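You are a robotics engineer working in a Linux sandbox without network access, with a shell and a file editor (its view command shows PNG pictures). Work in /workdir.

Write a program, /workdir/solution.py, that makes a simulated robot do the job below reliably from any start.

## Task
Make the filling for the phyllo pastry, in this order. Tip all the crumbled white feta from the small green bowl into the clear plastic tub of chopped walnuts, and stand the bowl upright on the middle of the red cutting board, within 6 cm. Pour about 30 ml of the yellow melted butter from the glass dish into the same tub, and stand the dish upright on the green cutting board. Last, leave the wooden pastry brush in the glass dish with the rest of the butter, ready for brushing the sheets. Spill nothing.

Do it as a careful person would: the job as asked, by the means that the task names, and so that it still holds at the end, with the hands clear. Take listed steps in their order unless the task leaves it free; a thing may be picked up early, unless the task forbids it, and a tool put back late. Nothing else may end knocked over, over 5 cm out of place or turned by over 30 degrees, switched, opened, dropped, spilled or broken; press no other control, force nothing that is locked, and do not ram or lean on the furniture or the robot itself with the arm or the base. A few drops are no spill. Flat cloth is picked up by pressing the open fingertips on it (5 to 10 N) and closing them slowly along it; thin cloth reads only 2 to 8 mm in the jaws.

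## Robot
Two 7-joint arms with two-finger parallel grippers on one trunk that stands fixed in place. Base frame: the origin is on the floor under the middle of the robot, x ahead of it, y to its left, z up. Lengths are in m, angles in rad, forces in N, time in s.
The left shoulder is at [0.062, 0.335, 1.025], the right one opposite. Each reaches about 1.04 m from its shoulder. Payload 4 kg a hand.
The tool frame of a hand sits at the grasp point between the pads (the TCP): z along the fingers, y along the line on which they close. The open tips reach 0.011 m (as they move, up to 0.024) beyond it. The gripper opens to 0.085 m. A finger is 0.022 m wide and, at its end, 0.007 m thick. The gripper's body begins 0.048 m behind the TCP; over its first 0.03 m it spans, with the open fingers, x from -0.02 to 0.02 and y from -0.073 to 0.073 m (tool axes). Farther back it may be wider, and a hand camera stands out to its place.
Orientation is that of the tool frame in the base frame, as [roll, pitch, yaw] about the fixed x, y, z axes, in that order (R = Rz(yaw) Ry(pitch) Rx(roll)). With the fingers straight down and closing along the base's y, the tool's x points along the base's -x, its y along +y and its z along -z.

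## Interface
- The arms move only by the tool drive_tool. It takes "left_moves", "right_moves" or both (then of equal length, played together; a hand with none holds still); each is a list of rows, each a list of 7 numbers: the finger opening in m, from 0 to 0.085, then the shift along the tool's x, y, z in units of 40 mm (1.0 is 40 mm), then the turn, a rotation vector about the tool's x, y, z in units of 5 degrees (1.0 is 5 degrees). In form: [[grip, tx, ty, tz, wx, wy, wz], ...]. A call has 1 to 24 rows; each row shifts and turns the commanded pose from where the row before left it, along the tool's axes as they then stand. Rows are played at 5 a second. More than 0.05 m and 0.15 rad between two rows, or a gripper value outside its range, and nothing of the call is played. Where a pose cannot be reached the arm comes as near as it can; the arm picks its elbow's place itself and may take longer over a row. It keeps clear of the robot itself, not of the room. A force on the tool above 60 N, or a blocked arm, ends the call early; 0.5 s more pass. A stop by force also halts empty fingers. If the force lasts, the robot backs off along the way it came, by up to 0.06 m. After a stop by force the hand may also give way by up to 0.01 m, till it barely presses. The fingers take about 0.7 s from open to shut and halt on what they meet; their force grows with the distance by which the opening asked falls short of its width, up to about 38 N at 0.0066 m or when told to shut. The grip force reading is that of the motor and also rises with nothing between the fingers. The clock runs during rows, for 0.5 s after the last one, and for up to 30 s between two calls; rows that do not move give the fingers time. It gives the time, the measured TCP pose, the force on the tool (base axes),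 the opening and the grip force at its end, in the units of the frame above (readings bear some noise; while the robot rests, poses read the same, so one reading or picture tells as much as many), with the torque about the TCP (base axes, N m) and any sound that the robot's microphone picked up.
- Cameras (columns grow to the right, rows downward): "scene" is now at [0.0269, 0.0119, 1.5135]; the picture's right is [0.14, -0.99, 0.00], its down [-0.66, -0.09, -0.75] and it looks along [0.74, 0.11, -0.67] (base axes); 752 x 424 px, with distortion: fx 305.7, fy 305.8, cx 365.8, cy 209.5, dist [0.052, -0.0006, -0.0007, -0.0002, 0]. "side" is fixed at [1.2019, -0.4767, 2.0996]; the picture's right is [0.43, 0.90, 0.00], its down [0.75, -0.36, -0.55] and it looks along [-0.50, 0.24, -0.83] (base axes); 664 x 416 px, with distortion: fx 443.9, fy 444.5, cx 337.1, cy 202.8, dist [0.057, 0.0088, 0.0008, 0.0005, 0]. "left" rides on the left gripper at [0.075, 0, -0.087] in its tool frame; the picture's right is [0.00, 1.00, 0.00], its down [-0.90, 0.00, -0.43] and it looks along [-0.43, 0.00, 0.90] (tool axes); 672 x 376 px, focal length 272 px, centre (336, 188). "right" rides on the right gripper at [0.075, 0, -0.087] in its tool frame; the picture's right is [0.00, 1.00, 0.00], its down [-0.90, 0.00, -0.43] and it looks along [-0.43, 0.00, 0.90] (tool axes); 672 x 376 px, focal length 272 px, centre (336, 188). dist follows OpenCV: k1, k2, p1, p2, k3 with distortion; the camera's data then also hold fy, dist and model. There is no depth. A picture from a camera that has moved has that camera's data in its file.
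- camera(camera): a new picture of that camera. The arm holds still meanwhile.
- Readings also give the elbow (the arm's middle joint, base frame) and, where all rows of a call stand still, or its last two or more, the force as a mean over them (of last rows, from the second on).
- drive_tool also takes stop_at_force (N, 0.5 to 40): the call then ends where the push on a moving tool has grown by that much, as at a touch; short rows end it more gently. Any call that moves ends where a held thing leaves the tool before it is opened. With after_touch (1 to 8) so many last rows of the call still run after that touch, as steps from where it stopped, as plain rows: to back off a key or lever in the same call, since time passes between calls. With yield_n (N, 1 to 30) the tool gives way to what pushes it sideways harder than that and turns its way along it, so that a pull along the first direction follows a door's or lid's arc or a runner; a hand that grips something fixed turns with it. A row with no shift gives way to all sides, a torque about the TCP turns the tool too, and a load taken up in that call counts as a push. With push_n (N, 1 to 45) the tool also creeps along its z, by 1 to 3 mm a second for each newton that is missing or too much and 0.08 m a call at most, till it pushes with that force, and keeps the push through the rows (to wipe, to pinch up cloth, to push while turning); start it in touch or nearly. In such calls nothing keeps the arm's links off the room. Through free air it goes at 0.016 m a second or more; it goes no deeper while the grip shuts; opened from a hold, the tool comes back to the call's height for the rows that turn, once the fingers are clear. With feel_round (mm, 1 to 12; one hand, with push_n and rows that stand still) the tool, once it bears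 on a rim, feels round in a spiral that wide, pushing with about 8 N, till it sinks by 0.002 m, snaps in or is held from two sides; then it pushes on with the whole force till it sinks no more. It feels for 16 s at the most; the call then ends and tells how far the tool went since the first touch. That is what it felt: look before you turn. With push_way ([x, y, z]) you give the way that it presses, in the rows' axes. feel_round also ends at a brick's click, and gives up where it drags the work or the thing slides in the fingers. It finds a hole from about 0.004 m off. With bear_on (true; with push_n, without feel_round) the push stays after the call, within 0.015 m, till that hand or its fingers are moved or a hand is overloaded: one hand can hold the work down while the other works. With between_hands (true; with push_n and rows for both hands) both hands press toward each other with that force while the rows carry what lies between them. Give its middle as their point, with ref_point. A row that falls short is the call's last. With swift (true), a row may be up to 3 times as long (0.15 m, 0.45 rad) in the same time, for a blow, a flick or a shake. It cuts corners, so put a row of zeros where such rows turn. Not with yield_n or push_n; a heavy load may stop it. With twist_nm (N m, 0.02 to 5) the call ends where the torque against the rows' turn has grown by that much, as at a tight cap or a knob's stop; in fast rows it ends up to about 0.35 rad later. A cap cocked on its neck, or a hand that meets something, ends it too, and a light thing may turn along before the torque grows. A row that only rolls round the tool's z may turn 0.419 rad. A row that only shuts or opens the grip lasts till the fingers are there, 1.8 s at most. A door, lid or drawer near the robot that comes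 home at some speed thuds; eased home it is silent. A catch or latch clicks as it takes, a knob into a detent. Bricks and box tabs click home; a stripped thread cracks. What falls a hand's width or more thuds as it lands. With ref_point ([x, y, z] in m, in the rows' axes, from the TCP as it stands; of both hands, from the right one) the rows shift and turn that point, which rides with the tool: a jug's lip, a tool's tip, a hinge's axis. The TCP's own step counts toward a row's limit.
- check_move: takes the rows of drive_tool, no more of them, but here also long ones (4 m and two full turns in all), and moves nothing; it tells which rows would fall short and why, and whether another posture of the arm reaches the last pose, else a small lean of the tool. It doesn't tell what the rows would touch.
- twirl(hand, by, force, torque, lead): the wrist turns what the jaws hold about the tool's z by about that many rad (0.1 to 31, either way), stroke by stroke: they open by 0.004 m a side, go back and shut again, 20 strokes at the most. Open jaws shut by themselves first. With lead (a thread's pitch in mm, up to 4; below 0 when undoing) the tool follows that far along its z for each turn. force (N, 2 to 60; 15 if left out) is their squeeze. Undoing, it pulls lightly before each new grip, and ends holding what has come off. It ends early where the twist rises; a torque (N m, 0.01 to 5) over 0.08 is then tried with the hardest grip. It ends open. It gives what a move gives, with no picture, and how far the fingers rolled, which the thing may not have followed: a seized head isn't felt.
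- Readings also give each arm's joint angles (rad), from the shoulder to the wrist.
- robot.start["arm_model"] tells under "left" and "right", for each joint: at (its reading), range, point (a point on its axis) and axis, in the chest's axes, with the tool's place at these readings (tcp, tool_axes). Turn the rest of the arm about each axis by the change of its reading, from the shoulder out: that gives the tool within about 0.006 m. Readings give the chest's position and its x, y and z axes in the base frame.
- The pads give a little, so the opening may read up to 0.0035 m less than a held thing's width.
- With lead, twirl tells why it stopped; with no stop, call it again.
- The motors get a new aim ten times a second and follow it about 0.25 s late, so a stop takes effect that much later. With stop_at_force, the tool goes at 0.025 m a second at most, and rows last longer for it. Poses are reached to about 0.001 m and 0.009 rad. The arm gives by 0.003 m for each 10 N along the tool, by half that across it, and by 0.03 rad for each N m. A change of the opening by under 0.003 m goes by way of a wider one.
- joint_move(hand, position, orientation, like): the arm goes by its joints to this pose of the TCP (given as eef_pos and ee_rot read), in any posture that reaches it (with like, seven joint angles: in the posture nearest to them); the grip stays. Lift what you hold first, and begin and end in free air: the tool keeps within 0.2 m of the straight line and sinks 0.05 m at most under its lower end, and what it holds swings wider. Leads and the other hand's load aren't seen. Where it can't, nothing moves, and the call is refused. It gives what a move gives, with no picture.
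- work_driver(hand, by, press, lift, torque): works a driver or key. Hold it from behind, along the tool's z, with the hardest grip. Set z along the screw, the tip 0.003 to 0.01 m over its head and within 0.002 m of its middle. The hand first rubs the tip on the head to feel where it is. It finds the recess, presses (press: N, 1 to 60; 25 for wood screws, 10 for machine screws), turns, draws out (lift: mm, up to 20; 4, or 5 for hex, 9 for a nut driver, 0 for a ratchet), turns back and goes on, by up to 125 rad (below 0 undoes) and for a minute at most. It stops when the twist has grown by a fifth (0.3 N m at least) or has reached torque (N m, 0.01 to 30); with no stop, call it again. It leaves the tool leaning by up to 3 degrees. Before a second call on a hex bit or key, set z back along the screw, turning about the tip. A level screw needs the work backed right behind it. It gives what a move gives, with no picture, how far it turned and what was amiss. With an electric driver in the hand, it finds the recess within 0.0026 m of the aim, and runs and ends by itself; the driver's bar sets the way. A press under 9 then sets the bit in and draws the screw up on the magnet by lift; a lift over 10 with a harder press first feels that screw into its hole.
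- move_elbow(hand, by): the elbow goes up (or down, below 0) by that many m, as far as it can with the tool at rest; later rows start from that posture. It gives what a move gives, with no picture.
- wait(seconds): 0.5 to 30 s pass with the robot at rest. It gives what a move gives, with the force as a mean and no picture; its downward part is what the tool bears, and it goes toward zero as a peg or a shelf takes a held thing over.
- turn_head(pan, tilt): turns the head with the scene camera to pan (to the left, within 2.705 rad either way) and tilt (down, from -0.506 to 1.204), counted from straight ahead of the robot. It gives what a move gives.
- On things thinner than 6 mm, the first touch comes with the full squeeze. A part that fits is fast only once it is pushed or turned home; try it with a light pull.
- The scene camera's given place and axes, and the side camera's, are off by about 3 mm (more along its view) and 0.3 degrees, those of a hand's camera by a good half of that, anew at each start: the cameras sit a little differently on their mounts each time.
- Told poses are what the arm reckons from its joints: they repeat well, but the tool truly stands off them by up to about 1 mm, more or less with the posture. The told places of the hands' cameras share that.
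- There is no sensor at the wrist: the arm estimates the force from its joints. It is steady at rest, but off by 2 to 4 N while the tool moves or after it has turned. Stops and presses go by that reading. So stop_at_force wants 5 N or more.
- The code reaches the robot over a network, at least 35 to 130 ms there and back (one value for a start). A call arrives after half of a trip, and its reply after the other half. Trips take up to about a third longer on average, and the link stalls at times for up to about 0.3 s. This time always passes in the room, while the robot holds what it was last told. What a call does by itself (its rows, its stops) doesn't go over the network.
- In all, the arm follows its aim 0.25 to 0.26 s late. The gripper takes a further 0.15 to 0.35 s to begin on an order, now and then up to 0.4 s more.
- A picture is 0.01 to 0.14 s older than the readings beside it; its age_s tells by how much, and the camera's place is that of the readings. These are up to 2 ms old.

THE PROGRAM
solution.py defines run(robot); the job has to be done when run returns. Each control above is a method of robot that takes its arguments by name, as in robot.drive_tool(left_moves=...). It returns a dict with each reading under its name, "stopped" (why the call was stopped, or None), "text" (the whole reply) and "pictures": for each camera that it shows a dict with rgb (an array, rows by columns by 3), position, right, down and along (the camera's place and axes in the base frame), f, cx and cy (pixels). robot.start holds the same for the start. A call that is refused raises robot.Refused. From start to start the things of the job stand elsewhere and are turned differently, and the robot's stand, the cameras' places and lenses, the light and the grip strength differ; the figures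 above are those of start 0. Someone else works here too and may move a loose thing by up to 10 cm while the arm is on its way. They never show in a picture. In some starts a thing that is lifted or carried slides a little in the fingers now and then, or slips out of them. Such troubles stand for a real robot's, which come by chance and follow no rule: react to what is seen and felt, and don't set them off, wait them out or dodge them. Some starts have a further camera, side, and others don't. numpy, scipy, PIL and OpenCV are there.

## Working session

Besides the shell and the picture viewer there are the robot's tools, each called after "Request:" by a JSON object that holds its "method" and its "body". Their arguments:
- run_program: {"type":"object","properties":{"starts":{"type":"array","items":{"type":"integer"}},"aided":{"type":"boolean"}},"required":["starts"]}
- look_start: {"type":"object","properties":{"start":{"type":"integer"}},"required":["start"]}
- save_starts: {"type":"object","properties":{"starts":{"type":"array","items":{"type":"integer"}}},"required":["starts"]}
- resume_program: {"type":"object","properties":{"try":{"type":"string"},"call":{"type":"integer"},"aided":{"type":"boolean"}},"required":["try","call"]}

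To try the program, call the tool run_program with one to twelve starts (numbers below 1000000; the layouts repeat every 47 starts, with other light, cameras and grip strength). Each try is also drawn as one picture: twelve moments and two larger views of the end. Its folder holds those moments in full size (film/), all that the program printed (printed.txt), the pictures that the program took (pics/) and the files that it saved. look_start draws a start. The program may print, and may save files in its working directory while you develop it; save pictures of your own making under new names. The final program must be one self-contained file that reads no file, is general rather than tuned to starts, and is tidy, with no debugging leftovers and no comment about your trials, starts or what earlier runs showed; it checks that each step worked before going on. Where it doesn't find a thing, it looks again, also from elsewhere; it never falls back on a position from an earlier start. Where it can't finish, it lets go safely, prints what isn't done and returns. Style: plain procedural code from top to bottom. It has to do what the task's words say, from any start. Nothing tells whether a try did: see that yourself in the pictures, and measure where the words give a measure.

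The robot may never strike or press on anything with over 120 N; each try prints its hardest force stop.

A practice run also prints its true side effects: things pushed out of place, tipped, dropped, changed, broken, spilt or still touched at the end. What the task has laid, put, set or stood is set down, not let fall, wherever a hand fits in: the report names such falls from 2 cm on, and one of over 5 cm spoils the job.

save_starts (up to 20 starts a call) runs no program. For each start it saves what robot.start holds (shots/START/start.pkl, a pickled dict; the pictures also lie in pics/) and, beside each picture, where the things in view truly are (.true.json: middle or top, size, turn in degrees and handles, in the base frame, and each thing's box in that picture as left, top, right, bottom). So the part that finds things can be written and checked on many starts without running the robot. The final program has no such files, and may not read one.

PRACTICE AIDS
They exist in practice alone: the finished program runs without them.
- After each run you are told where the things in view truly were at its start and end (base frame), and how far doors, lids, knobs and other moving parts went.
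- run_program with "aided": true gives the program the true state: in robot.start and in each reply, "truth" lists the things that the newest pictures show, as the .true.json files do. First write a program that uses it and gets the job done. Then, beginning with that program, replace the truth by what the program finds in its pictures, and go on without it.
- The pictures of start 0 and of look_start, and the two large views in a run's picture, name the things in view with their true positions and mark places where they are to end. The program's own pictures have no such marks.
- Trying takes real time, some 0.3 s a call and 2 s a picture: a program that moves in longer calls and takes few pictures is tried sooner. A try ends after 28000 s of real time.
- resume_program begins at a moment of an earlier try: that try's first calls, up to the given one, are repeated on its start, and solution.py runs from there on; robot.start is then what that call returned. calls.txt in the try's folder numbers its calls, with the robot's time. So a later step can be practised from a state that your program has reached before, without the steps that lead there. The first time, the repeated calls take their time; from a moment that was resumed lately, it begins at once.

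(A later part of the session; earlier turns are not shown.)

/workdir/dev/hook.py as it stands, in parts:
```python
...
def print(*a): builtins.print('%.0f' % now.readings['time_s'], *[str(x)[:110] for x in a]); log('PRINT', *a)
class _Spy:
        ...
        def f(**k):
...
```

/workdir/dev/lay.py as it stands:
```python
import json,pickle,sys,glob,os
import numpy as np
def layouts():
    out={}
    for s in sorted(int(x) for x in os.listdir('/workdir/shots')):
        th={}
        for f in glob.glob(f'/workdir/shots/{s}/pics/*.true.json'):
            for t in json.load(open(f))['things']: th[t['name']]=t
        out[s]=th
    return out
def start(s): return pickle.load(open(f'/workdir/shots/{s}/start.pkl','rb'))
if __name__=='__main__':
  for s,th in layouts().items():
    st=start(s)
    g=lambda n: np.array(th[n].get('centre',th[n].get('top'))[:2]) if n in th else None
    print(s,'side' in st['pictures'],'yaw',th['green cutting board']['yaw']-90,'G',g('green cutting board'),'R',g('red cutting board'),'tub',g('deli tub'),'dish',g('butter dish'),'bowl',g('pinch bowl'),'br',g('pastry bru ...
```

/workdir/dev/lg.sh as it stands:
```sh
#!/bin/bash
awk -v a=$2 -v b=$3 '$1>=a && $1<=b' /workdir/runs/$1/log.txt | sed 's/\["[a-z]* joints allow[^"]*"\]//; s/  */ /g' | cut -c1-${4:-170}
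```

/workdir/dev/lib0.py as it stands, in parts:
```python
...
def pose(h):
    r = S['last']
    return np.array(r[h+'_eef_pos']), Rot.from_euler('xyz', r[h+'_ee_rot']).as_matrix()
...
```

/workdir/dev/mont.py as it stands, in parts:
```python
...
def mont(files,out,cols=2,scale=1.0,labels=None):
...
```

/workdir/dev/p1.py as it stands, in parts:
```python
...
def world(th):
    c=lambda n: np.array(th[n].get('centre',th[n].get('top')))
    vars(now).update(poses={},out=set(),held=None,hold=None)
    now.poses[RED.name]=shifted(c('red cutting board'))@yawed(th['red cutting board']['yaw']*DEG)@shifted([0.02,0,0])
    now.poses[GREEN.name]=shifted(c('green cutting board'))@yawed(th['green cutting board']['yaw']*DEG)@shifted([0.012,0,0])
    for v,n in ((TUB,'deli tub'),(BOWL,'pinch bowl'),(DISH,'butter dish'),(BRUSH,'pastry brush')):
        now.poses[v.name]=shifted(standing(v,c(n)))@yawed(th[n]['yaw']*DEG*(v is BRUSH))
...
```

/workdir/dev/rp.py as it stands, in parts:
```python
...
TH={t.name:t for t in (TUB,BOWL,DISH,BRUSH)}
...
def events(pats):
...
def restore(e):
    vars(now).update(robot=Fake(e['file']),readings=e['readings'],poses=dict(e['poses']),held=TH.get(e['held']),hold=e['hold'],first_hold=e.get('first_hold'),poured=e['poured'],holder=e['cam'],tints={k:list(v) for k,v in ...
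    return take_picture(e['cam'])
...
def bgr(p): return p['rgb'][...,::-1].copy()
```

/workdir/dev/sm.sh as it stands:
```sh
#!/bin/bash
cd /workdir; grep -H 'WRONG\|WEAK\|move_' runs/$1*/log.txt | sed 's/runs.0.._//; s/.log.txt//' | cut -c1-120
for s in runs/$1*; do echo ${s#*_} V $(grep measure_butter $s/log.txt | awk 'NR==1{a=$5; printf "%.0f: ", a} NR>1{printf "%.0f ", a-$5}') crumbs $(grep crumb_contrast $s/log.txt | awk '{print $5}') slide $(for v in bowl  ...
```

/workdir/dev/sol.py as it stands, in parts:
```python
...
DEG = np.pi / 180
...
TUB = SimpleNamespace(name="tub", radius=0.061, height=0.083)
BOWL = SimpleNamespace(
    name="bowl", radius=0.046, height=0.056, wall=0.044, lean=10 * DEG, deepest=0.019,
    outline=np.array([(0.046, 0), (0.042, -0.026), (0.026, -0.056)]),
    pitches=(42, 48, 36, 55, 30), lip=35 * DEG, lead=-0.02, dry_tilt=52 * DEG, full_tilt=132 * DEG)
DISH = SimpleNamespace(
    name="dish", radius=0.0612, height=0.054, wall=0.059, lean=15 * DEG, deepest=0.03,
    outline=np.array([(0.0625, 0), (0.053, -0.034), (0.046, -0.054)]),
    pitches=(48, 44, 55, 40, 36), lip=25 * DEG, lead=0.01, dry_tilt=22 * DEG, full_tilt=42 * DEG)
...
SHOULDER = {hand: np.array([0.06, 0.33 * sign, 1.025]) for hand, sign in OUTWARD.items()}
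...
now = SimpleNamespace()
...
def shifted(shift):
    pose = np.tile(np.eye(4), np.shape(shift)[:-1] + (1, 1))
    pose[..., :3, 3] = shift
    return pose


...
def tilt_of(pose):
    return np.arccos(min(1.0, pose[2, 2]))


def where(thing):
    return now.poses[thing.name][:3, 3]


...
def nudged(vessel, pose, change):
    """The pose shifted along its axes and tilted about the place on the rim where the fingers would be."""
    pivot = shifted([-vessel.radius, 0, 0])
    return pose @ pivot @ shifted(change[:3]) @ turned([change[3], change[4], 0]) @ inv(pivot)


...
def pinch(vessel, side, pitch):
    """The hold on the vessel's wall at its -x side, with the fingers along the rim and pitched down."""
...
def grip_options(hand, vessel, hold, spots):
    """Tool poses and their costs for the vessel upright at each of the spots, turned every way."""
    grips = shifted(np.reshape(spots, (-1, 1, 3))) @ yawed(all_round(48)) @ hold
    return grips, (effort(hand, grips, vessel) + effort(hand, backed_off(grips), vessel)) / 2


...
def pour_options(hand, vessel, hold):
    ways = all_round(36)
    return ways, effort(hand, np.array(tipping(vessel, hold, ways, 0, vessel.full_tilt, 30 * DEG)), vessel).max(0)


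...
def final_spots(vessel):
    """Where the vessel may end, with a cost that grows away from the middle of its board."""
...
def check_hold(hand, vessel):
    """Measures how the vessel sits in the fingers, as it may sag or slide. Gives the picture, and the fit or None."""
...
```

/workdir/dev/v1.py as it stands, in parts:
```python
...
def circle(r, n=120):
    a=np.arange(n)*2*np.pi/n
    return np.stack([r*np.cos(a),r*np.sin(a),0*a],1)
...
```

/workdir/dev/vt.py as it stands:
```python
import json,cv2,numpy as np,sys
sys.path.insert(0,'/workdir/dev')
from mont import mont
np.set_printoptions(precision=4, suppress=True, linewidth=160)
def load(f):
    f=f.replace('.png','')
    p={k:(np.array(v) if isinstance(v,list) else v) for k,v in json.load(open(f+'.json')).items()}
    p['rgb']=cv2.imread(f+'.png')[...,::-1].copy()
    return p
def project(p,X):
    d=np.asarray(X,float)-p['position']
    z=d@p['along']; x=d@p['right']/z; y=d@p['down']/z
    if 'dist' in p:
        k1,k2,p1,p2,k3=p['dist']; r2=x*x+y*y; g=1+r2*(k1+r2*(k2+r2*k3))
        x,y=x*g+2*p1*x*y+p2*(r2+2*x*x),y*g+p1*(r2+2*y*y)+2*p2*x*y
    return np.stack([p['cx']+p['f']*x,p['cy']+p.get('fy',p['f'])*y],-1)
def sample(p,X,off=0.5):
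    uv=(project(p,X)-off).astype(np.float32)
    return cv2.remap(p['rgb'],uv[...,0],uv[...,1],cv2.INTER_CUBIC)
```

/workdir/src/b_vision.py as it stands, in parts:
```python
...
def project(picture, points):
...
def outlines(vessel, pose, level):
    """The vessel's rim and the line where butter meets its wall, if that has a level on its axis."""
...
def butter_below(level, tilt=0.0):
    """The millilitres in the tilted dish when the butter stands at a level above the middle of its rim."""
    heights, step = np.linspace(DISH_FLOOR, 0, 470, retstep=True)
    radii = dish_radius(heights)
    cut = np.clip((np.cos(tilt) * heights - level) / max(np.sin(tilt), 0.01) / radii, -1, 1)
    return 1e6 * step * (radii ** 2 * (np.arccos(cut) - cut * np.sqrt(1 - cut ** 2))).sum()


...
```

```bash
cd /workdir/dev; ./sm.sh 023; ./lg.sh 023_start48 45 100 260; ./lg.sh 023_start48 135 148 260 | tail -22
```

```text
start27:  18.0 SEE 1 glimpse brush False   WRONG
start28:  27.6 SEE 3 recognise brush True [ 0.626 -0.198  0.957] err 12.6 WRONG
start30:  19.8 SEE 1 glimpse brush False   WRONG
start32: 126.5 SEE 18 glimpse dish False   WRONG
start32: 132.9 SEE 19 glimpse dish False   WRONG
start48:  71.9    move_ l [0.3212, 0.6051, 1.1066] [-1.8  0.4 -0.5  1.6 -0.6  1.5  2.2] el 1.42 F 4 w 0.0071 40.3 IN bow
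start48:  74.8    move_ l [0.3212, 0.6053, 1.1061] [-2.2  0.8 -1.5  1.6 -0.1  1.3  1.7] el 1.32 F 4 w 0.0071 40.9 IN bow
start48: 140.8    move_ l [0.3734, 0.3469, 1.1145] [ 0.5 -0.1 -0.1  2.   0.7  1.4 -2. ] el 1.44 F 3 w 0.0071 40.6 IN bow
start48: 142.2    move_ l [0.3732, 0.3466, 1.1143] [-0.6 -0.2 -1.   2.   0.6  1.2 -1.8] el 1.43 F 2 w 0.0071 40.9 IN bow
start48: 187.5    move_ l [0.3212, 0.6047, 1.1085] [-2.1  0.5 -1.   1.6 -0.4  1.4  2. ] el 1.40 F 4 w 0.0071 40.7 IN bow
start48: 191.3    move_ l [0.3214, 0.6045, 1.1085] [-2.2  0.9 -1.7  1.6  0.1  1.3  1.5] el 1.30 F 4 w 0.0071 40.6 IN bow
start48: 233.4    move_ l [0.3748, 0.3431, 1.1102] [ 0.3 -0.1 -0.4  2.   0.7  1.4 -2. ] el 1.44 F 2 w 0.0071 41.2 IN bow
start48: 234.6    move_ l [0.3747, 0.3434, 1.1104] [-1.2 -0.6 -1.1  2.   0.1  1.  -1.2] el 1.37 F 2 w 0.0071 41.4 IN bow
start48: 288.2    move_ l [0.3187, 0.6084, 1.1014] [-1.8  0.4 -0.6  1.6 -0.6  1.5  2.3] el 1.41 F 2 w 0.0076 40.7 IN bow
start48: 290.1    move_ l [0.3184, 0.6087, 1.1014] [-2.2  0.8 -1.5  1.6 -0.1  1.3  1.7] el 1.32 F 2 w 0.0076 40.5 IN bow
start13 V 115: 32 crumbs 0.12 0.09 0.09 slide 10 7 checks 0 max F 10
start25 V 121: 27 27 29 crumbs 0.15 0.20 0.08 slide -1 4 checks 0 max F 6
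start26 V 122: 22 35 crumbs 0.10 0.20 0.03 slide 2 9 checks 0 max F 7
start27 V 119: 20 30 crumbs 0.14 0.18 0.03 slide 2 1 checks 0 max F 9
start28 V 121: 31 crumbs 0.13 0.18 0.03 slide -2 4 checks 0 max F 9
start29 V 105: 31 crumbs 0.11 0.13 0.07 slide 1 4 checks 0 max F 4
start30 V 122: 22 31 crumbs 0.02 slide 1 4 checks 0 max F 5
start31 V 119: 34 crumbs 0.20 0.21 0.05 slide 7 14 checks 0 max F 12
start32 V 121: 28 crumbs 0.08 0.22 0.06 slide 1 5 checks 0 max F 6
start33 V 111: 31 crumbs 0.09 0.20 0.15 slide 3 7 checks 0 max F 10
start48 V crumbs slide 8 checks 10 max F 8
start6 V 120: 23 30 crumbs 0.07 0.25 0.13 slide 1 7 checks 0 max F 6
 46.2 drive l [0.4673, 0.2794, 1.0802] [-0.4 -0.2 -0.4 2.1 -0.2 0.6 0.2] el 1.44 F 4 w 0.0397 0.0 
 48.8 SEE 4 recognise brush True [0.518 0.275 0.957] err 1.0
 48.8 drive l [0.292, 0.4534, 1.1529] [-0.7 -0.4 -0.1 1.9 -0.1 1.2 0.1] el 1.40 F 4 w 0.0397 0.1 
 52.1 SEE 5 recognise tub True [0.326 0.468 1.023] err 1.3
 52.1 drive l [0.7796, 0.4633, 1.1178] [-0.3 0.6 -0.3 0.9 0.2 1. -0.1] el 1.37 F 5 w 0.0397 0.1 
 55.9 SEE 6 recognise bowl True [0.826 0.471 0.996] err 0.9
 55.9 SEE 6 recognise dish True [0.718 0.659 0.994] err 1.3
 55.9 drive l [0.7645, 0.4597, 1.0521] [-0.9 0.9 -1. 1.1 0. 0.9 1.2] el 1.29 F 4 w 0.0256 0.0 
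 59.1 SEE 7 recognise bowl True [0.828 0.471 0.996] err 1.2
 59.1 drive l [0.7932, 0.445, 1.0015] [-0.8 1. -0.9 1.1 0.1 0.8 1.2] el 1.26 F 5 w 0.0256 0.0 
 61.4 drive l [0.793, 0.4448, 1.0013] [-0.8 1. -0.9 1.1 0.1 0.8 1.2] el 1.26 F 5 w 0.0071 41.1 
 62.8 drive l [0.7914, 0.4452, 1.0219] [-0.8 1. -0.9 1.1 0. 0.8 1.2] el 1.27 F 4 w 0.0071 40.9 IN bowl [-24. -37. 31.] tilt 2 
 64.7 SEE 8 check_hold bowl s 0.61 slide 3 V 0.0 shore 0 tilt 1.3 true 2 err [ 2.2 -0.9 -1.7]
 64.7 drive l [0.7916, 0.4456, 1.1081] [-0.8 0.9 -0.9 0.9 0. 1. 1.1] el 1.29 F 4 w 0.0071 40.9 IN bowl [-24. -37. 31.] tilt 2 
 67.9 drive l [0.321, 0.6051, 1.1062] [-2.2 0.7 -1.4 1.6 -0.2 1.3 1.7] el 1.34 F 4 w 0.0071 40.4 IN bowl [-25. -36. 32.] tilt 1 
 71.9 SEE 9 check_hold bowl s 0.67 slide 5 V 0.0 shore 0 tilt 4.8 true 1 err [ 2.2 1. -1.6]
 71.9 SEE 9 recognise tub True [0.325 0.466 1.023] err 1.0
 71.9 move_ l [0.3212, 0.6051, 1.1066] [-1.8 0.4 -0.5 1.6 -0.6 1.5 2.2] el 1.42 F 4 w 0.0071 40.3 IN bowl [-25. -36. 31.] tilt 1 ['left hand out of reach, approached as far as the arm can']
 74.8 move_ l [0.3212, 0.6053, 1.1061] [-2.2 0.8 -1.5 1.6 -0.1 1.3 1.7] el 1.32 F 4 w 0.0071 40.9 IN bowl [-25. -36. 31.] tilt 1 
 77.5 PRINT Setback: the arm cannot take the bowl where it has to go
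 77.5 drive l [0.321, 0.6063, 1.111] [-2.2 0.8 -1.5 1.6 -0.1 1.3 1.6] el 1.32 F 4 w 0.0071 41.1 IN bowl [-24. -36. 31.] tilt 5 
 79.1 drive l [0.789, 0.4464, 1.0353] [-0.9 1. -1. 1. 0.1 0.8 1.2] el 1.25 F 4 w 0.0067 40.9 IN bowl [-24. -37. 33.] tilt 6 
 83.3 SEE 10 check_hold bowl s 0.67 slide 5 V 0.0 shore 0 tilt 6.3 true 6 err [ 2.2 -0.7 -1.2]
 83.3 SEE 10 recognise brush False 
 83.3 drive l [0.7901, 0.447, 1.017] [-0.8 1. -1. 1. 0.1 0.9 1.1] el 1.26 F 3 w 0.0067 40.5 IN bowl [-23. -37. 33.] tilt 0 
 85.8 drive l [0.7898, 0.4468, 1.0029] [-0.8 1. -1. 1. 0.1 0.8 1.2] el 1.26 F 1 w 0.0067 40.8 IN bowl [-23. -37. 33.] tilt 1 stopped in row 12 (left hand): the force on the tool changed by as much as was asked; the 
 88.9 drive l [0.7904, 0.4475, 1.0027] [-0.8 1. -1. 1. 0.1 0.8 1.2] el 1.26 F 1 w 0.026 0.1 IN bowl [-24. -37. 33.] tilt 0 
 90.2 drive l [0.7663, 0.4598, 1.0545] [-0.9 0.9 -1. 1. 0.1 0.9 1.1] el 1.28 F 1 w 0.026 0.2 
 92.2 SEE 11 recognise bowl True [0.827 0.471 0.996] err 1.8
 92.2 drive l [0.4676, 0.2805, 1.0804] [-0.8 -0.2 -0.8 2. -0.4 0.7 0.4] el 1.44 F 1 w 0.026 0.1 
 95.3 SEE 12 recognise brush True [0.518 0.275 0.957] err 0.8
 95.3 drive l [0.299, 0.4527, 1.153] [-1.1 -0.5 -0.2 1.9 -0.3 1.3 0.4] el 1.40 F 1 w 0.026 0.0 
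 98.4 SEE 13 recognise tub True [0.325 0.468 1.023] err 0.9
 98.4 drive l [0.7768, 0.4628, 1.1159] [-0.4 0.7 -0.6 0.9 0.5 1. -0.3] el 1.36 F 1 w 0.026 0.0 
 137.3 drive l [0.373, 0.3468, 1.1145] [ 0.5 -0.1 -0.1 2. 0.7 1.4 -2. ] el 1.44 F 3 w 0.0071 41.1 IN bowl [-21. 37. 35.] tilt 2 
 140.8 SEE 22 check_hold bowl s 0.70 slide 3 V -0.0 shore 0 tilt 2.1 true 2 err [ 0.7 0.5 -2.7]
 140.8 SEE 22 recognise tub True [0.324 0.469 1.023] err 1.7
 140.8 check left hand would fall short: row 4, 5, 6, 7, 8, 9, 10, 11, 12, 13, 14 (row 4: joint 6, 7 at its end (1 is at the shoulder); short by 0.056 m and 0.611 rad; another posture of the arm reaches the last pose)
 140.8 move_ l [0.3734, 0.3469, 1.1145] [ 0.5 -0.1 -0.1 2. 0.7 1.4 -2. ] el 1.44 F 3 w 0.0071 40.6 IN bowl [-21. 37. 35.] tilt 2 ['left hand out of reach, approached as far as the arm can']
 142.2 check left hand would fall short: row 4, 5, 6, 7, 8, 9, 10, 11, 12, 13, 14 (row 4: joint 6, 7 at its end (1 is at the shoulder); short by 0.056 m and 0.611 rad; another posture of the arm reaches the last pose)
 142.2 move_ l [0.3732, 0.3466, 1.1143] [-0.6 -0.2 -1. 2. 0.6 1.2 -1.8] el 1.43 F 2 w 0.0071 40.9 IN bowl [-22. 37. 35.] tilt 2 ['left hand out of reach, approached as far as the arm can']
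 147.2 check left hand would fall short: row 4, 5, 6, 7, 8, 9, 10, 11, 12, 13, 14 (row 4: joint 6, 7 at its end (1 is at the shoulder); short by 0.056 m and 0.611 rad; another posture of the arm reaches the last pose)
 147.2 PRINT Setback: the arm cannot take the bowl where it has to go
 147.2 drive l [0.3725, 0.3472, 1.1133] [-0.6 -0.2 -1. 2. 0.6 1.2 -1.8] el 1.43 F 2 w 0.0071 41.3 IN bowl [-22. 37. 35.] tilt 1 
```

```bash
cd /workdir/dev; cat p1.py; ./lg.sh 014_start1 40 200 200 | grep -v 'SEE.*recog' | cut -c1-150 | awk 'NR%2==0' | head -40; grep -h 'check_hold dish\|measure' ../runs/023_start{29,33,13}/log.txt | cut -c1-130
```

```text
from lay import layouts,start
from sol import *
import time
np.set_printoptions(precision=2,suppress=True,linewidth=200)
def world(th):
    c=lambda n: np.array(th[n].get('centre',th[n].get('top')))
    vars(now).update(poses={},out=set(),held=None,hold=None)
    now.poses[RED.name]=shifted(c('red cutting board'))@yawed(th['red cutting board']['yaw']*DEG)@shifted([0.02,0,0])
    now.poses[GREEN.name]=shifted(c('green cutting board'))@yawed(th['green cutting board']['yaw']*DEG)@shifted([0.012,0,0])
    for v,n in ((TUB,'deli tub'),(BOWL,'pinch bowl'),(DISH,'butter dish'),(BRUSH,'pastry brush')):
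        now.poses[v.name]=shifted(standing(v,c(n)))@yawed(th[n]['yaw']*DEG*(v is BRUSH))
def d(o):
    if not o: return 'NONE'.ljust(18)
    o=best_of(o); z=o.hold[:3,2]
    return '%s %+d p%2.0f c%.2f'%(o.hand[0],np.sign(z[1]),np.degrees(np.arccos(abs(z[1]))),o.cost) if abs(z[1])>0.01 else '%s f%d p%3.0f c%.2f'%(o.hand[0],o.hold[1,1]>0,np.degrees(np.arccos(-z[0]*o.hold[1,1])),o.cost)
if __name__=='__main__':
  for s,th in layouts().items():
    world(th); t=time.time(); out=[]
    true=dict(now.poses); p=masked(with_materials(start(s)['pictures']['scene']),[])
    for b in (RED,GREEN):
        ok=recognise_board(p,b); out.append('%2.0f'%(1000*norm(where(b)-true[b.name][:3,3])) if ok else '--')
    now.poses=dict(true)
    for th_,near,r in ((TUB,(where(RED)+where(GREEN))/2,0.36),(BRUSH,where(RED),0.24)):
        T,sc=best_match(p,th_,near,r); out.append('%s %3.0f %.2f'%(th_.name[0],1000*norm(placed(T,[-0.065*(th_ is BRUSH),0,0])-placed(true[th_.name],[-0.065*(th_ is BRUSH),0,0])),sc))
    t1=time.time()
    rim=standing(DISH,where(GREEN))
    out.append('| gap %.2f'%gap_to_brush(now.poses['brush'],where(RED)))
    now.poured={'bowl':False,'dish':False}
    if gap_to_brush(now.poses['brush'],where(RED))<0.086 or onward_costs(now.poses['brush'])>1.3:
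        import sol
        got=[]; sol.move_brush=lambda o: got.extend(o); sol.find=lambda *a: None
        got=options_aside(); out.append('aside '+d(got))
        if got: now.poses['brush']=best_of(got).ways[0,-1]
    else: out.append(' '*21)
    for v in (BOWL,DISH):
        o=[x for h in SHOULDER for x in carry_options(h,v,v.pitches,*final_spots(v),True)]; out.append(v.name+' '+d(o))
        now.poses[v.name]=shifted(standing(v,where(RED if v is BOWL else GREEN)))
    out.append('brush '+d(options_into_dish()))
    print('%2d'%s,*out,'%.1f %.1f'%(t1-t,time.time()-t1))
 42.4 drive l [0.4764, 0.3522, 0.9796] [-0.6 0.3 -0.4 1.8 -0.2 1. 1.2] el 1.43 F 6 w 0.0212 23.5 IN brush [59. -0. 38.] tilt 0 
 45.3 drive l [0.4702, 0.3606, 1.0178] [-0.6 0.2 -0.4 1.8 -0.2 1.1 1.2] el 1.44 F 7 w 0.04 0.1 
 49.8 drive l [0.3024, 0.4582, 1.1531] [-0.8 -0.4 -0.1 1.9 -0.1 1.2 0.2] el 1.41 F 7 w 0.04 0.1 
 56.2 drive l [0.7638, 0.4576, 1.0552] [-0.9 0.9 -1. 1.1 0.1 0.9 1.1] el 1.28 F 9 w 0.026 0.1 
 61.5 drive l [0.7893, 0.4461, 1.0029] [-0.8 1. -1. 1.1 0.2 0.8 1.2] el 1.25 F 8 w 0.0068 23.6 
 65.4 SEE 10 check_hold bowl tilt 0.8 true 1 err [-1.8 -0.6 2.8]
 70.5 drive l [0.3559, 0.4022, 1.1286] [ 0.9 -0.7 0.6 2.1 0.5 1.1 -1.3] el 1.35 F 9 w 0.0048 21.8 IN bowl [-29. -37. 37.] tilt 52 
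 74.8 drive l [0.3445, 0.4587, 1.1236] [ 1. -1.2 1. 2. 0.3 1.1 -1.2] el 1.19 F 6 w 0.0044 21.8 IN bowl [-29. -37. 36.] tilt 88 
 86.6 drive l [0.3611, 0.3663, 1.1006] [ 0.7 -0.1 -0. 2.2 0.9 1.4 -1.8] el 1.44 F 8 w 0.004 21.1 IN bowl [-29. -36. 41.] tilt 5 
 95.1 SEE 12 check_hold bowl tilt 7.3 true 6 err [ 0.5 -1.9 1.6]
 97.2 drive l [0.6622, 0.2834, 1.023] [ 0.4 0.5 0. 1.5 0.8 1. -1.4] el 1.39 F 3 w 0.004 20.8 IN bowl [-28. -37. 40.] tilt 2 stopped in row 8 (left han
 100.7 drive l [0.649, 0.2627, 1.0756] [ 0.5 0.5 0. 1.4 0.8 1.1 -1.3] el 1.40 F 2 w 0.026 0.0 
 102.6 drive l [0.298, 0.4536, 1.1541] [-0. -0.5 0.2 1.9 0.2 1.2 -0.3] el 1.40 F 3 w 0.026 0.2 
 109.2 drive l [0.6486, 0.6324, 1.0436] [ 0.4 0.8 1.2 1.3 -0.2 0.8 -1.2] el 1.31 F 3 w 0.026 0.1 
 114.9 drive l [0.6616, 0.6549, 0.9912] [ 0.3 0.9 1.1 1.3 -0.3 0.7 -1.2] el 1.28 F 3 w 0.008 23.8 
 118.8 SEE 17 check_hold dish tilt 1.4 true 2 err [ 1. -0.1 0. ]
 122.6 drive l [0.3253, 0.5738, 1.0913] [-1.2 0.2 0.1 1.8 -0.7 1.5 1.7] el 1.44 F 3 w 0.0076 24.6 IN dish [-21. 47. 33.] tilt 1 
 127.7 SEE 18 butter_in 121.6
 130.3 SEE 19 check_hold dish tilt 21.9 true 22 err [ 0.8 -0.9 -1.2]
 137.1 drive l [0.3236, 0.5747, 1.0877] [-1.2 0.2 0.2 1.8 -0.8 1.5 1.7] el 1.44 F 2 w 0.0076 23.9 IN dish [-21. 47. 33.] tilt 1 
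 142.2 SEE 20 butter_in 102.8
 144.9 SEE 21 check_hold dish tilt 22.0 true 23 err [ 0.3 -1.3 -2.2]
 152.3 drive l [0.3238, 0.5755, 1.0882] [-1.2 0.2 0.2 1.8 -0.8 1.5 1.7] el 1.44 F 3 w 0.0076 23.7 IN dish [-21. 47. 33.] tilt 1 
 157.6 SEE 22 butter_in 88.2
 162.2 drive l [0.2167, 0.8645, 1.0361] [-1. 0.2 0.4 2. -0.5 0.2 0.1] el 1.44 F 4 w 0.0068 23.6 IN dish [-19. 47. 37.] tilt 5 
 165.9 drive l [0.2161, 0.8636, 1.0154] [-1.1 0.2 0.3 2. -0.6 0.3 0.2] el 1.43 F 3 w 0.0068 23.3 IN dish [-19. 47. 37.] tilt 1 
 170.1 drive l [0.2156, 0.863, 1.009] [-1.1 0.2 0.3 2. -0.7 0.3 0.2] el 1.43 F 1 w 0.0264 0.1 IN dish [-19. 47. 37.] tilt 0 
 174.0 drive l [0.4643, 0.3005, 1.0789] [-0.2 -0.2 -0.2 2.1 -0.1 0.6 0.1] el 1.44 F 1 w 0.0264 0.1 
 183.8 drive l [0.4793, 0.3499, 0.9764] [-0.2 0.3 -0.2 1.7 0.1 1.1 -2.3] el 1.42 F 5 w 0.0404 0.2 
 187.6 drive l [0.4788, 0.3493, 1.027] [-0.2 0.3 -0.2 1.6 0.1 1.3 -2.3] el 1.43 F 4 w 0.0212 24.1 IN brush [-63. -0. 19.] tilt 0 
 194.6 drive l [0.3556, 0.9556, 1.0982] [-1.5 0.6 -0.5 1.2 0. 0.8 0.4] el 1.38 F 1 w 0.0208 24.2 IN brush [-63. 1. 19.] tilt 37 
 199.1 drive l [0.3529, 0.9501, 1.0717] [-1.4 0.6 -0.4 1. 0.1 1. 0.3] el 1.36 F 1 w 0.04 0.1 IN brush [-66. 0. 22.] tilt 25 
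 154.9 SEE 21 check_hold dish s 0.37 slide -2 V 111.6 shore 0 tilt 4.7 true 4 err [-0.5  2.2 -0.6]
 163.5 SEE 22 check_hold dish s 0.33 slide -0 V -0.0 shore 0 tilt 0.6 true 1 err [-0.8  1.2 -1.5]
 169.1 SEE 23 check_hold dish s 0.41 slide 3 V 104.6 shore 0 tilt 1.4 true 0 err [ 1.7  1.3 -4. ]
 170.9 SEE 24 check_hold dish s 0.41 slide 2 V 105.7 shore 0 tilt 1.4 true 0 err [ 1.7  1.3 -3.9]
 170.9 SEE 24 measure_butter 105.1
 174.1 SEE 25 check_hold dish s 0.49 slide -1 V 102.8 shore 0 tilt 21.7 true 22 err [-1.   1.  -1.4]
 187.9 SEE 26 check_hold dish s 0.45 slide 3 V 73.6 shore 0 tilt 1.3 true 1 err [ 1.9  0.5 -3.2]
 189.5 SEE 27 check_hold dish s 0.45 slide 3 V 74.0 shore 0 tilt 1.3 true 1 err [ 2.   0.5 -3.6]
 189.5 SEE 27 measure_butter 73.8
 194.5 SEE 28 check_hold dish s 0.42 slide 4 V 73.1 shore 0 tilt 0.8 true 1 err [ 2.3  2.5 -3.1]
 140.6 SEE 20 check_hold dish s 0.43 slide 2 V 114.0 shore 0 tilt 3.1 true 2 err [-2.8 -2.  -3.2]
 148.9 SEE 21 check_hold dish s 0.41 slide 7 V 111.3 shore 0 tilt 2.3 true 1 err [ 1.6 -0.9 -4.6]
 154.4 SEE 22 check_hold dish s 0.45 slide 4 V 110.7 shore 0 tilt 2.0 true 2 err [-0.5 -0.1 -3.5]
 156.0 SEE 23 check_hold dish s 0.48 slide 3 V 110.5 shore 0 tilt 2.2 true 2 err [-0.7 -0.1 -3.3]
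 156.0 SEE 23 measure_butter 110.6
 159.5 SEE 24 check_hold dish s 0.50 slide 5 V 103.6 shore 0 tilt 19.6 true 20 err [-1.3 -0.9 -3.7]
 174.1 SEE 25 check_hold dish s 0.45 slide 3 V 79.3 shore 0 tilt 1.8 true 1 err [-1.8 -0.6 -3.3]
 175.6 SEE 26 check_hold dish s 0.44 slide 3 V 79.4 shore 0 tilt 1.7 true 1 err [-1.7 -0.6 -3.4]
 175.6 SEE 26 measure_butter 79.4
 181.8 SEE 27 check_hold dish s 0.42 slide 4 V 73.3 shore 0 tilt 0.7 true 1 err [-0.6 -1.1 -3.5]
 135.2 SEE 20 check_hold dish s 0.42 slide -2 V 121.7 shore 0 tilt 3.9 true 2 err [-1.9 -0.4 -0.1]
 143.9 SEE 21 check_hold dish s 0.44 slide 3 V 117.7 shore 0 tilt 0.6 true 1 err [ 0.  -0.3 -1.7]
 149.1 SEE 22 check_hold dish s 0.63 slide 6 V 115.3 shore 0 tilt 2.0 true 2 err [-0.  -0.1 -1.8]
 150.8 SEE 23 check_hold dish s 0.61 slide 6 V 115.3 shore 0 tilt 1.9 true 2 err [-1.  -0.1 -1.8]
 150.8 SEE 23 measure_butter 115.3
 153.9 SEE 24 check_hold dish s 0.63 slide 7 V 103.2 shore 0 tilt 21.0 true 22 err [-0.5 -0.6 -2.6]
 166.8 SEE 25 check_hold dish s 0.57 slide 6 V 83.5 shore 0 tilt 0.8 true 1 err [-0.3 -0.4 -2.2]
 168.4 SEE 26 check_hold dish s 0.57 slide 6 V 83.4 shore 0 tilt 0.8 true 1 err [-0.2 -0.5 -2.2]
 168.4 SEE 26 measure_butter 83.4
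 174.5 SEE 27 check_hold dish s 0.47 slide 7 V 86.0 shore 0 tilt 0.4 true 0 err [ 0.2 -0.6 -2.4]
```

```bash
cd /workdir/dev; cat > r12.py <<'EOF'
from rp import *
ims=[];lab=[]
for a in sys.argv[1:]:
  run,ns=a.split(':'); ns=[int(x) for x in ns.split(',')]
  for e in events([run]):
    if e['f']=='check_hold' and e['n']+1 in ns:
        restore(e); v=TH[e['args'][1]]; p,f=check_hold(e['cam'],v); im=cv2.resize(bgr(p),None,fx=2,fy=2,interpolation=cv2.INTER_CUBIC)
        for L,c in zip(outlines(v,f.pose,f.level),((255,0,255),(255,0,0))):
            for u in project(p,L[::2]): cv2.circle(im,tuple(np.round(2*u+0.5).astype(int)),1,c,-1)
        u=2*project(p,f.pose[:3,3]); ims.append(cv2.getRectSubPix(im,(760,660),(float(np.clip(u[0],380,964)),float(np.clip(u[1],330,422))))); lab.append('%s s%.2f V%.0f'%(e['id'],f.strength,f.level and butter_below(f.level*f.pose[2,2],tilt_of(f.pose))))
mont(ims,'m1.png',2,1,lab)
EOF
python3 r12.py 023_start29:23,26 023_start33:22 023_start28:22,23
```

```text
(no output)
```

View /workdir/dev/m1.png

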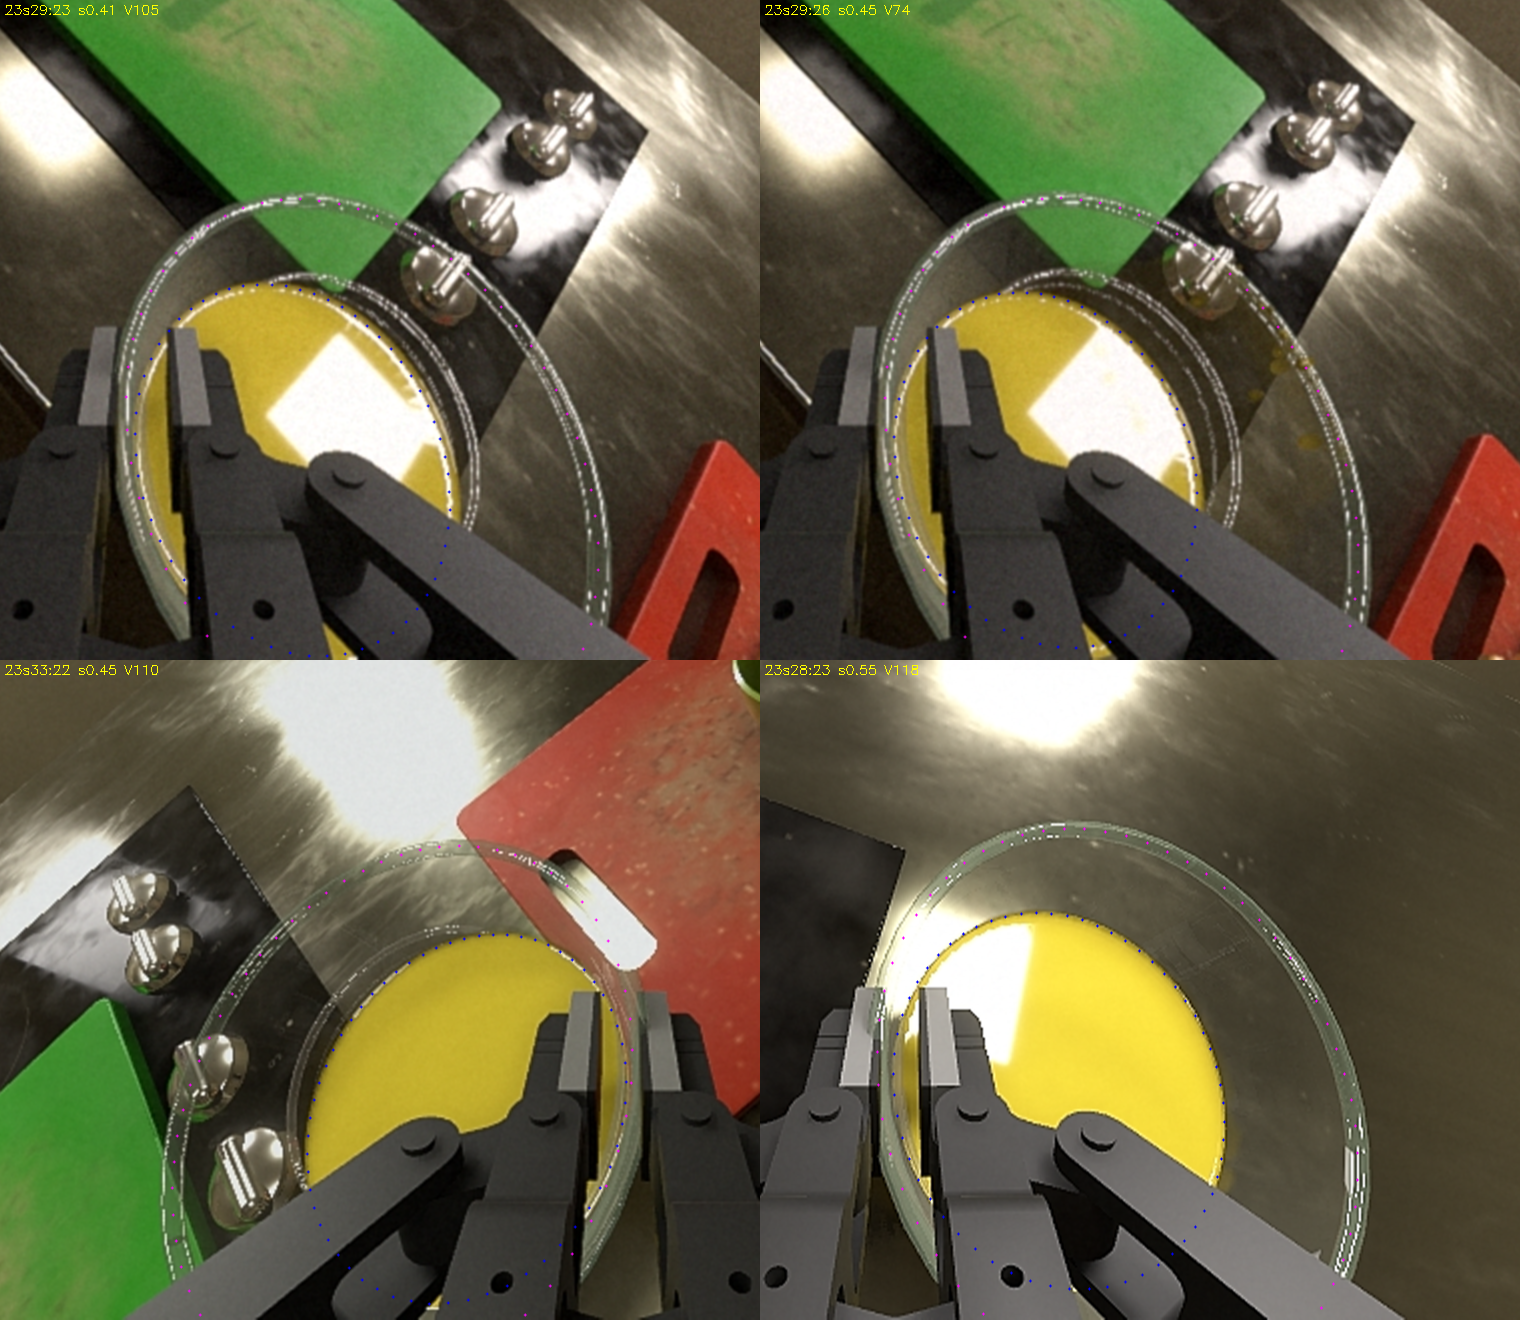

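```bash
cd /workdir/dev; cat lay.py; cat > p2.py <<'EOF'
from p1 import *
import sol
L=layouts()
def sag(v,h,s,t): return inv(nudged(v,shifted([s/4,0,s])@inv(h),[0,0,0,0,t]))
for s in (1,):
    world(L[s]); now.dead_ends=[]; del now.poses['brush']
    for v in (BOWL,DISH):
      for hand in SHOULDER:
        for pitch,side in product(v.pitches,(1,-1)):
            h=pinch(v,side,pitch*DEG)
            print(v.name,hand,pitch,side,'grip %.2f'%grip_options(hand,v,h,where(v))[1].min(),'stand %.2f'%grip_options(hand,v,h,final_spots(v)[0])[1].min(),'pour',[(round(float(c.min()),2),int(np.isfinite(c).sum())) for c in (pour_options(hand,v,x)[1] for x in (h,sag(v,h,0.004,0.07),sag(v,h,0.012,0.14)))])
EOF
python3 p2.py; python3 -c "
import pickle
m=pickle.load(open('../shots/0/start.pkl','rb'))['arm_model']['left']
print(m)"
```

```text
import json,pickle,sys,glob,os
import numpy as np
def layouts():
    out={}
    for s in sorted(int(x) for x in os.listdir('/workdir/shots')):
        th={}
        for f in glob.glob(f'/workdir/shots/{s}/pics/*.true.json'):
            for t in json.load(open(f))['things']: th[t['name']]=t
        out[s]=th
    return out
def start(s): return pickle.load(open(f'/workdir/shots/{s}/start.pkl','rb'))
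if __name__=='__main__':
  for s,th in layouts().items():
    st=start(s)
    g=lambda n: np.array(th[n].get('centre',th[n].get('top'))[:2]) if n in th else None
    print(s,'side' in st['pictures'],'yaw',th['green cutting board']['yaw']-90,'G',g('green cutting board'),'R',g('red cutting board'),'tub',g('deli tub'),'dish',g('butter dish'),'bowl',g('pinch bowl'),'br',g('pastry brush'),th['pastry brush']['yaw'],set(tuple(th[n]['size'])+tuple(th[n]['foot_top_z']) for n in['pinch bowl'])-{(0.092, 0.09, 0.057,.94,.997)} or '')
bowl left 42 1 grip 0.00 stand 0.00 pour [(inf, 0), (inf, 0), (inf, 0)]
bowl left 42 -1 grip 0.00 stand 0.00 pour [(0.95, 1), (0.92, 1), (0.96, 1)]
bowl left 48 1 grip 0.00 stand 0.00 pour [(1.14, 1), (0.98, 1), (0.87, 2)]
bowl left 48 -1 grip 0.00 stand 0.00 pour [(inf, 0), (inf, 0), (inf, 0)]
bowl left 36 1 grip 0.00 stand 0.00 pour [(inf, 0), (inf, 0), (inf, 0)]
bowl left 36 -1 grip 0.00 stand 0.00 pour [(1.17, 1), (1.01, 2), (0.99, 2)]
bowl left 55 1 grip 0.00 stand 0.00 pour [(1.14, 3), (0.97, 2), (0.9, 2)]
bowl left 55 -1 grip 0.00 stand 0.00 pour [(inf, 0), (inf, 0), (inf, 0)]
bowl left 30 1 grip 0.00 stand 0.00 pour [(inf, 0), (inf, 0), (inf, 0)]
bowl left 30 -1 grip 0.00 stand 0.00 pour [(inf, 0), (inf, 0), (1.22, 1)]
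bowl right 42 1 grip inf stand 0.00 pour [(inf, 0), (inf, 0), (inf, 0)]
bowl right 42 -1 grip inf stand 0.00 pour [(inf, 0), (inf, 0), (inf, 0)]
bowl right 48 1 grip inf stand 0.00 pour [(inf, 0), (inf, 0), (inf, 0)]
bowl right 48 -1 grip inf stand 0.00 pour [(inf, 0), (inf, 0), (inf, 0)]
bowl right 36 1 grip inf stand 0.00 pour [(inf, 0), (inf, 0), (inf, 0)]
bowl right 36 -1 grip inf stand 0.00 pour [(inf, 0), (inf, 0), (inf, 0)]
bowl right 55 1 grip inf stand 0.00 pour [(inf, 0), (inf, 0), (inf, 0)]
bowl right 55 -1 grip inf stand 0.00 pour [(inf, 0), (inf, 0), (inf, 0)]
bowl right 30 1 grip inf stand 0.00 pour [(inf, 0), (inf, 0), (inf, 0)]
bowl right 30 -1 grip inf stand 0.00 pour [(inf, 0), (inf, 0), (inf, 0)]
dish left 48 1 grip 0.00 stand 0.00 pour [(0.14, 11), (0.2, 10), (0.28, 9)]
dish left 48 -1 grip 0.00 stand 0.00 pour [(0.18, 12), (0.16, 10), (0.2, 9)]
dish left 44 1 grip 0.00 stand 0.00 pour [(0.18, 10), (0.23, 10), (0.38, 9)]
dish left 44 -1 grip 0.00 stand 0.00 pour [(0.18, 11), (0.16, 10), (0.23, 9)]
dish left 55 1 grip 0.00 stand 0.00 pour [(0.12, 11), (0.14, 12), (0.22, 11)]
dish left 55 -1 grip 0.00 stand 0.00 pour [(0.11, 13), (0.11, 12), (0.13, 11)]
dish left 40 1 grip 0.00 stand 0.00 pour [(0.23, 10), (0.29, 10), (0.38, 7)]
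dish left 40 -1 grip 0.00 stand 0.00 pour [(0.18, 10), (0.18, 10), (0.22, 9)]
dish left 36 1 grip 0.00 stand 0.00 pour [(0.23, 7), (0.29, 8), (0.38, 7)]
dish left 36 -1 grip 0.00 stand 0.00 pour [(0.19, 9), (0.18, 8), (0.22, 7)]
dish right 48 1 grip inf stand inf pour [(inf, 0), (inf, 0), (inf, 0)]
dish right 48 -1 grip inf stand inf pour [(inf, 0), (inf, 0), (inf, 0)]
dish right 44 1 grip inf stand inf pour [(inf, 0), (inf, 0), (inf, 0)]
dish right 44 -1 grip inf stand inf pour [(inf, 0), (inf, 0), (inf, 0)]
dish right 55 1 grip inf stand inf pour [(inf, 0), (inf, 0), (inf, 0)]
dish right 55 -1 grip inf stand inf pour [(inf, 0), (inf, 0), (inf, 0)]
dish right 40 1 grip inf stand inf pour [(inf, 0), (inf, 0), (inf, 0)]
dish right 40 -1 grip inf stand inf pour [(inf, 0), (inf, 0), (inf, 0)]
dish right 36 1 grip inf stand inf pour [(inf, 0), (inf, 0), (inf, 0)]
dish right 36 -1 grip inf stand inf pour [(inf, 0), (inf, 0), (inf, 0)]
{'at': [0.28554, 0.15516, -0.36931, 0.95539, 0.06248, 2.04029, 2.51921], 'range': [[-3.05433, 3.05433], [-2.19911, 2.19911], [-3.05433, 3.05433], [0.03491, 2.53073], [-3.05433, 3.05433], [-2.04204, 2.04204], [-3.05433, 3.05433]], 'point': [[0.06, 0.33, -0.1284], [0.0615, 0.3352, 0.0], [0.0945, 0.3321, 0.2079], [0.1219, 0.3179, 0.4161], [0.269, 0.2045, 0.5108], [0.3456, 0.1493, 0.5587], [0.3456, 0.1491, 0.3913]], 'axis': [[0.0, 0.0, -1.0], [0.2816, 0.9595, 0.0], [0.1483, -0.0435, 0.988], [0.6049, 0.7944, -0.0558], [0.7245, -0.5198, 0.4527], [0.5831, 0.8124, -0.0001], [0.0001, -0.0002, -1.0]], 'slides': [False, False, False, False, False, False, False], 'tcp': [0.3456, 0.1491, 0.2492], 'tool_axes': [[-1.0, 0.0, -0.0001], [0.0, 1.0, -0.0002], [0.0001, -0.0002, -1.0]]}
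```

```bash
cd /workdir/dev; cat > p3.py <<'EOF'
from p1 import *
L=layouts()
world(L[1]); now.dead_ends=[]
for k in('brush','dish'): del now.poses[k]
D=(0.2,0.25,0.3,0.35,0.4,0.5,0.6,0.7,0.75,0.8,0.85)
print('dist ',D)
for full in (132,120):
 BOWL.full_tilt=full*DEG
 for lip in(-40,-20,0,20,35,50,65,80):
    BOWL.lip=lip*DEG; o=[]
    for dist in D:
        now.poses['tub']=shifted([0.06+dist*0.9,0.33+dist*0.436,1.023])
        c=[(pour_options('left',BOWL,pinch(BOWL,side,p*DEG))[1].min(),p) for p in BOWL.pitches for side in(1,-1)]
        o.append('%.2f/%d'%min(c))
    print(full,lip,*o)
for s,th in L.items():
  if s<47:
    world(th); print(s,'%.2f/%.2f'%tuple(norm((where(TUB)-SHOULDER[h])[:2]) for h in SHOULDER),end='; ')
EOF
python3 p3.py
```

```text
dist  (0.2, 0.25, 0.3, 0.35, 0.4, 0.5, 0.6, 0.7, 0.75, 0.8, 0.85)
132 -40 inf/30 inf/30 inf/30 inf/30 inf/30 inf/30 inf/30 inf/30 inf/30 inf/30 inf/30
132 -20 inf/30 inf/30 inf/30 inf/30 inf/30 inf/30 inf/30 inf/30 inf/30 inf/30 inf/30
132 0 inf/30 inf/30 inf/30 inf/30 inf/30 inf/30 inf/30 inf/30 inf/30 inf/30 inf/30
132 20 1.96/55 inf/30 2.00/55 0.99/42 0.69/36 0.27/30 0.09/30 0.06/30 0.07/30 0.10/30 0.16/30
132 35 inf/30 inf/30 0.87/42 0.50/30 0.31/30 0.09/30 0.04/30 0.06/30 0.09/30 0.35/30 inf/30
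132 50 1.35/55 0.89/36 0.61/36 0.34/30 0.22/30 0.15/30 0.15/30 0.36/30 inf/30 inf/30 inf/30
132 65 0.80/30 0.61/36 0.55/36 0.51/30 0.48/36 0.49/30 0.62/30 inf/30 inf/30 inf/30 inf/30
132 80 0.82/30 0.75/30 0.75/30 0.76/30 0.78/30 0.94/30 inf/30 inf/30 inf/30 inf/30 inf/30
120 -40 inf/30 inf/30 inf/30 inf/30 inf/30 inf/30 inf/30 inf/30 inf/30 inf/30 inf/30
120 -20 inf/30 inf/30 inf/30 inf/30 inf/30 inf/30 inf/30 inf/30 inf/30 inf/30 inf/30
120 0 2.18/30 inf/30 inf/30 1.39/48 1.16/42 0.70/30 0.40/30 0.24/30 0.20/30 0.20/30 0.21/30
120 20 inf/30 inf/30 1.27/55 0.66/42 0.49/36 0.10/30 0.00/30 0.00/30 0.01/30 0.03/36 0.06/30
120 35 inf/30 1.50/55 0.70/42 0.41/36 0.16/30 0.01/30 0.00/30 0.02/30 0.04/30 0.23/30 inf/30
120 50 1.21/55 0.66/36 0.41/30 0.24/36 0.18/30 0.12/30 0.11/30 0.20/30 inf/30 inf/30 inf/30
120 65 0.66/30 0.51/30 0.42/30 0.37/30 0.33/30 0.31/30 0.43/30 inf/30 inf/30 inf/30 inf/30
120 80 0.74/30 0.70/36 0.66/30 0.62/30 0.61/30 0.72/30 1.30/55 inf/30 inf/30 inf/30 inf/30
0 0.61/0.66; 1 0.30/0.84; 2 0.52/0.69; 3 0.41/0.66; 4 0.52/0.59; 5 0.38/0.81; 6 0.52/0.59; 7 0.45/0.61; 8 0.53/0.66; 9 0.56/0.62; 10 0.30/0.77; 11 0.50/0.63; 12 0.54/0.66; 13 0.51/0.61; 14 0.50/0.64; 15 0.72/0.40; 16 0.40/0.71; 17 0.49/0.77; 18 0.52/0.59; 19 0.56/0.62; 20 0.54/0.60; 21 0.48/0.58; 22 0.33/0.75; 23 0.41/0.64; 24 0.61/0.66; 25 0.61/0.66; 26 0.43/0.64; 27 0.61/0.66; 28 0.43/0.64; 29 0.48/0.65; 30 0.71/0.42; 31 0.59/0.69; 32 0.49/0.62; 33 0.59/0.59; 34 0.44/0.74; 
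```

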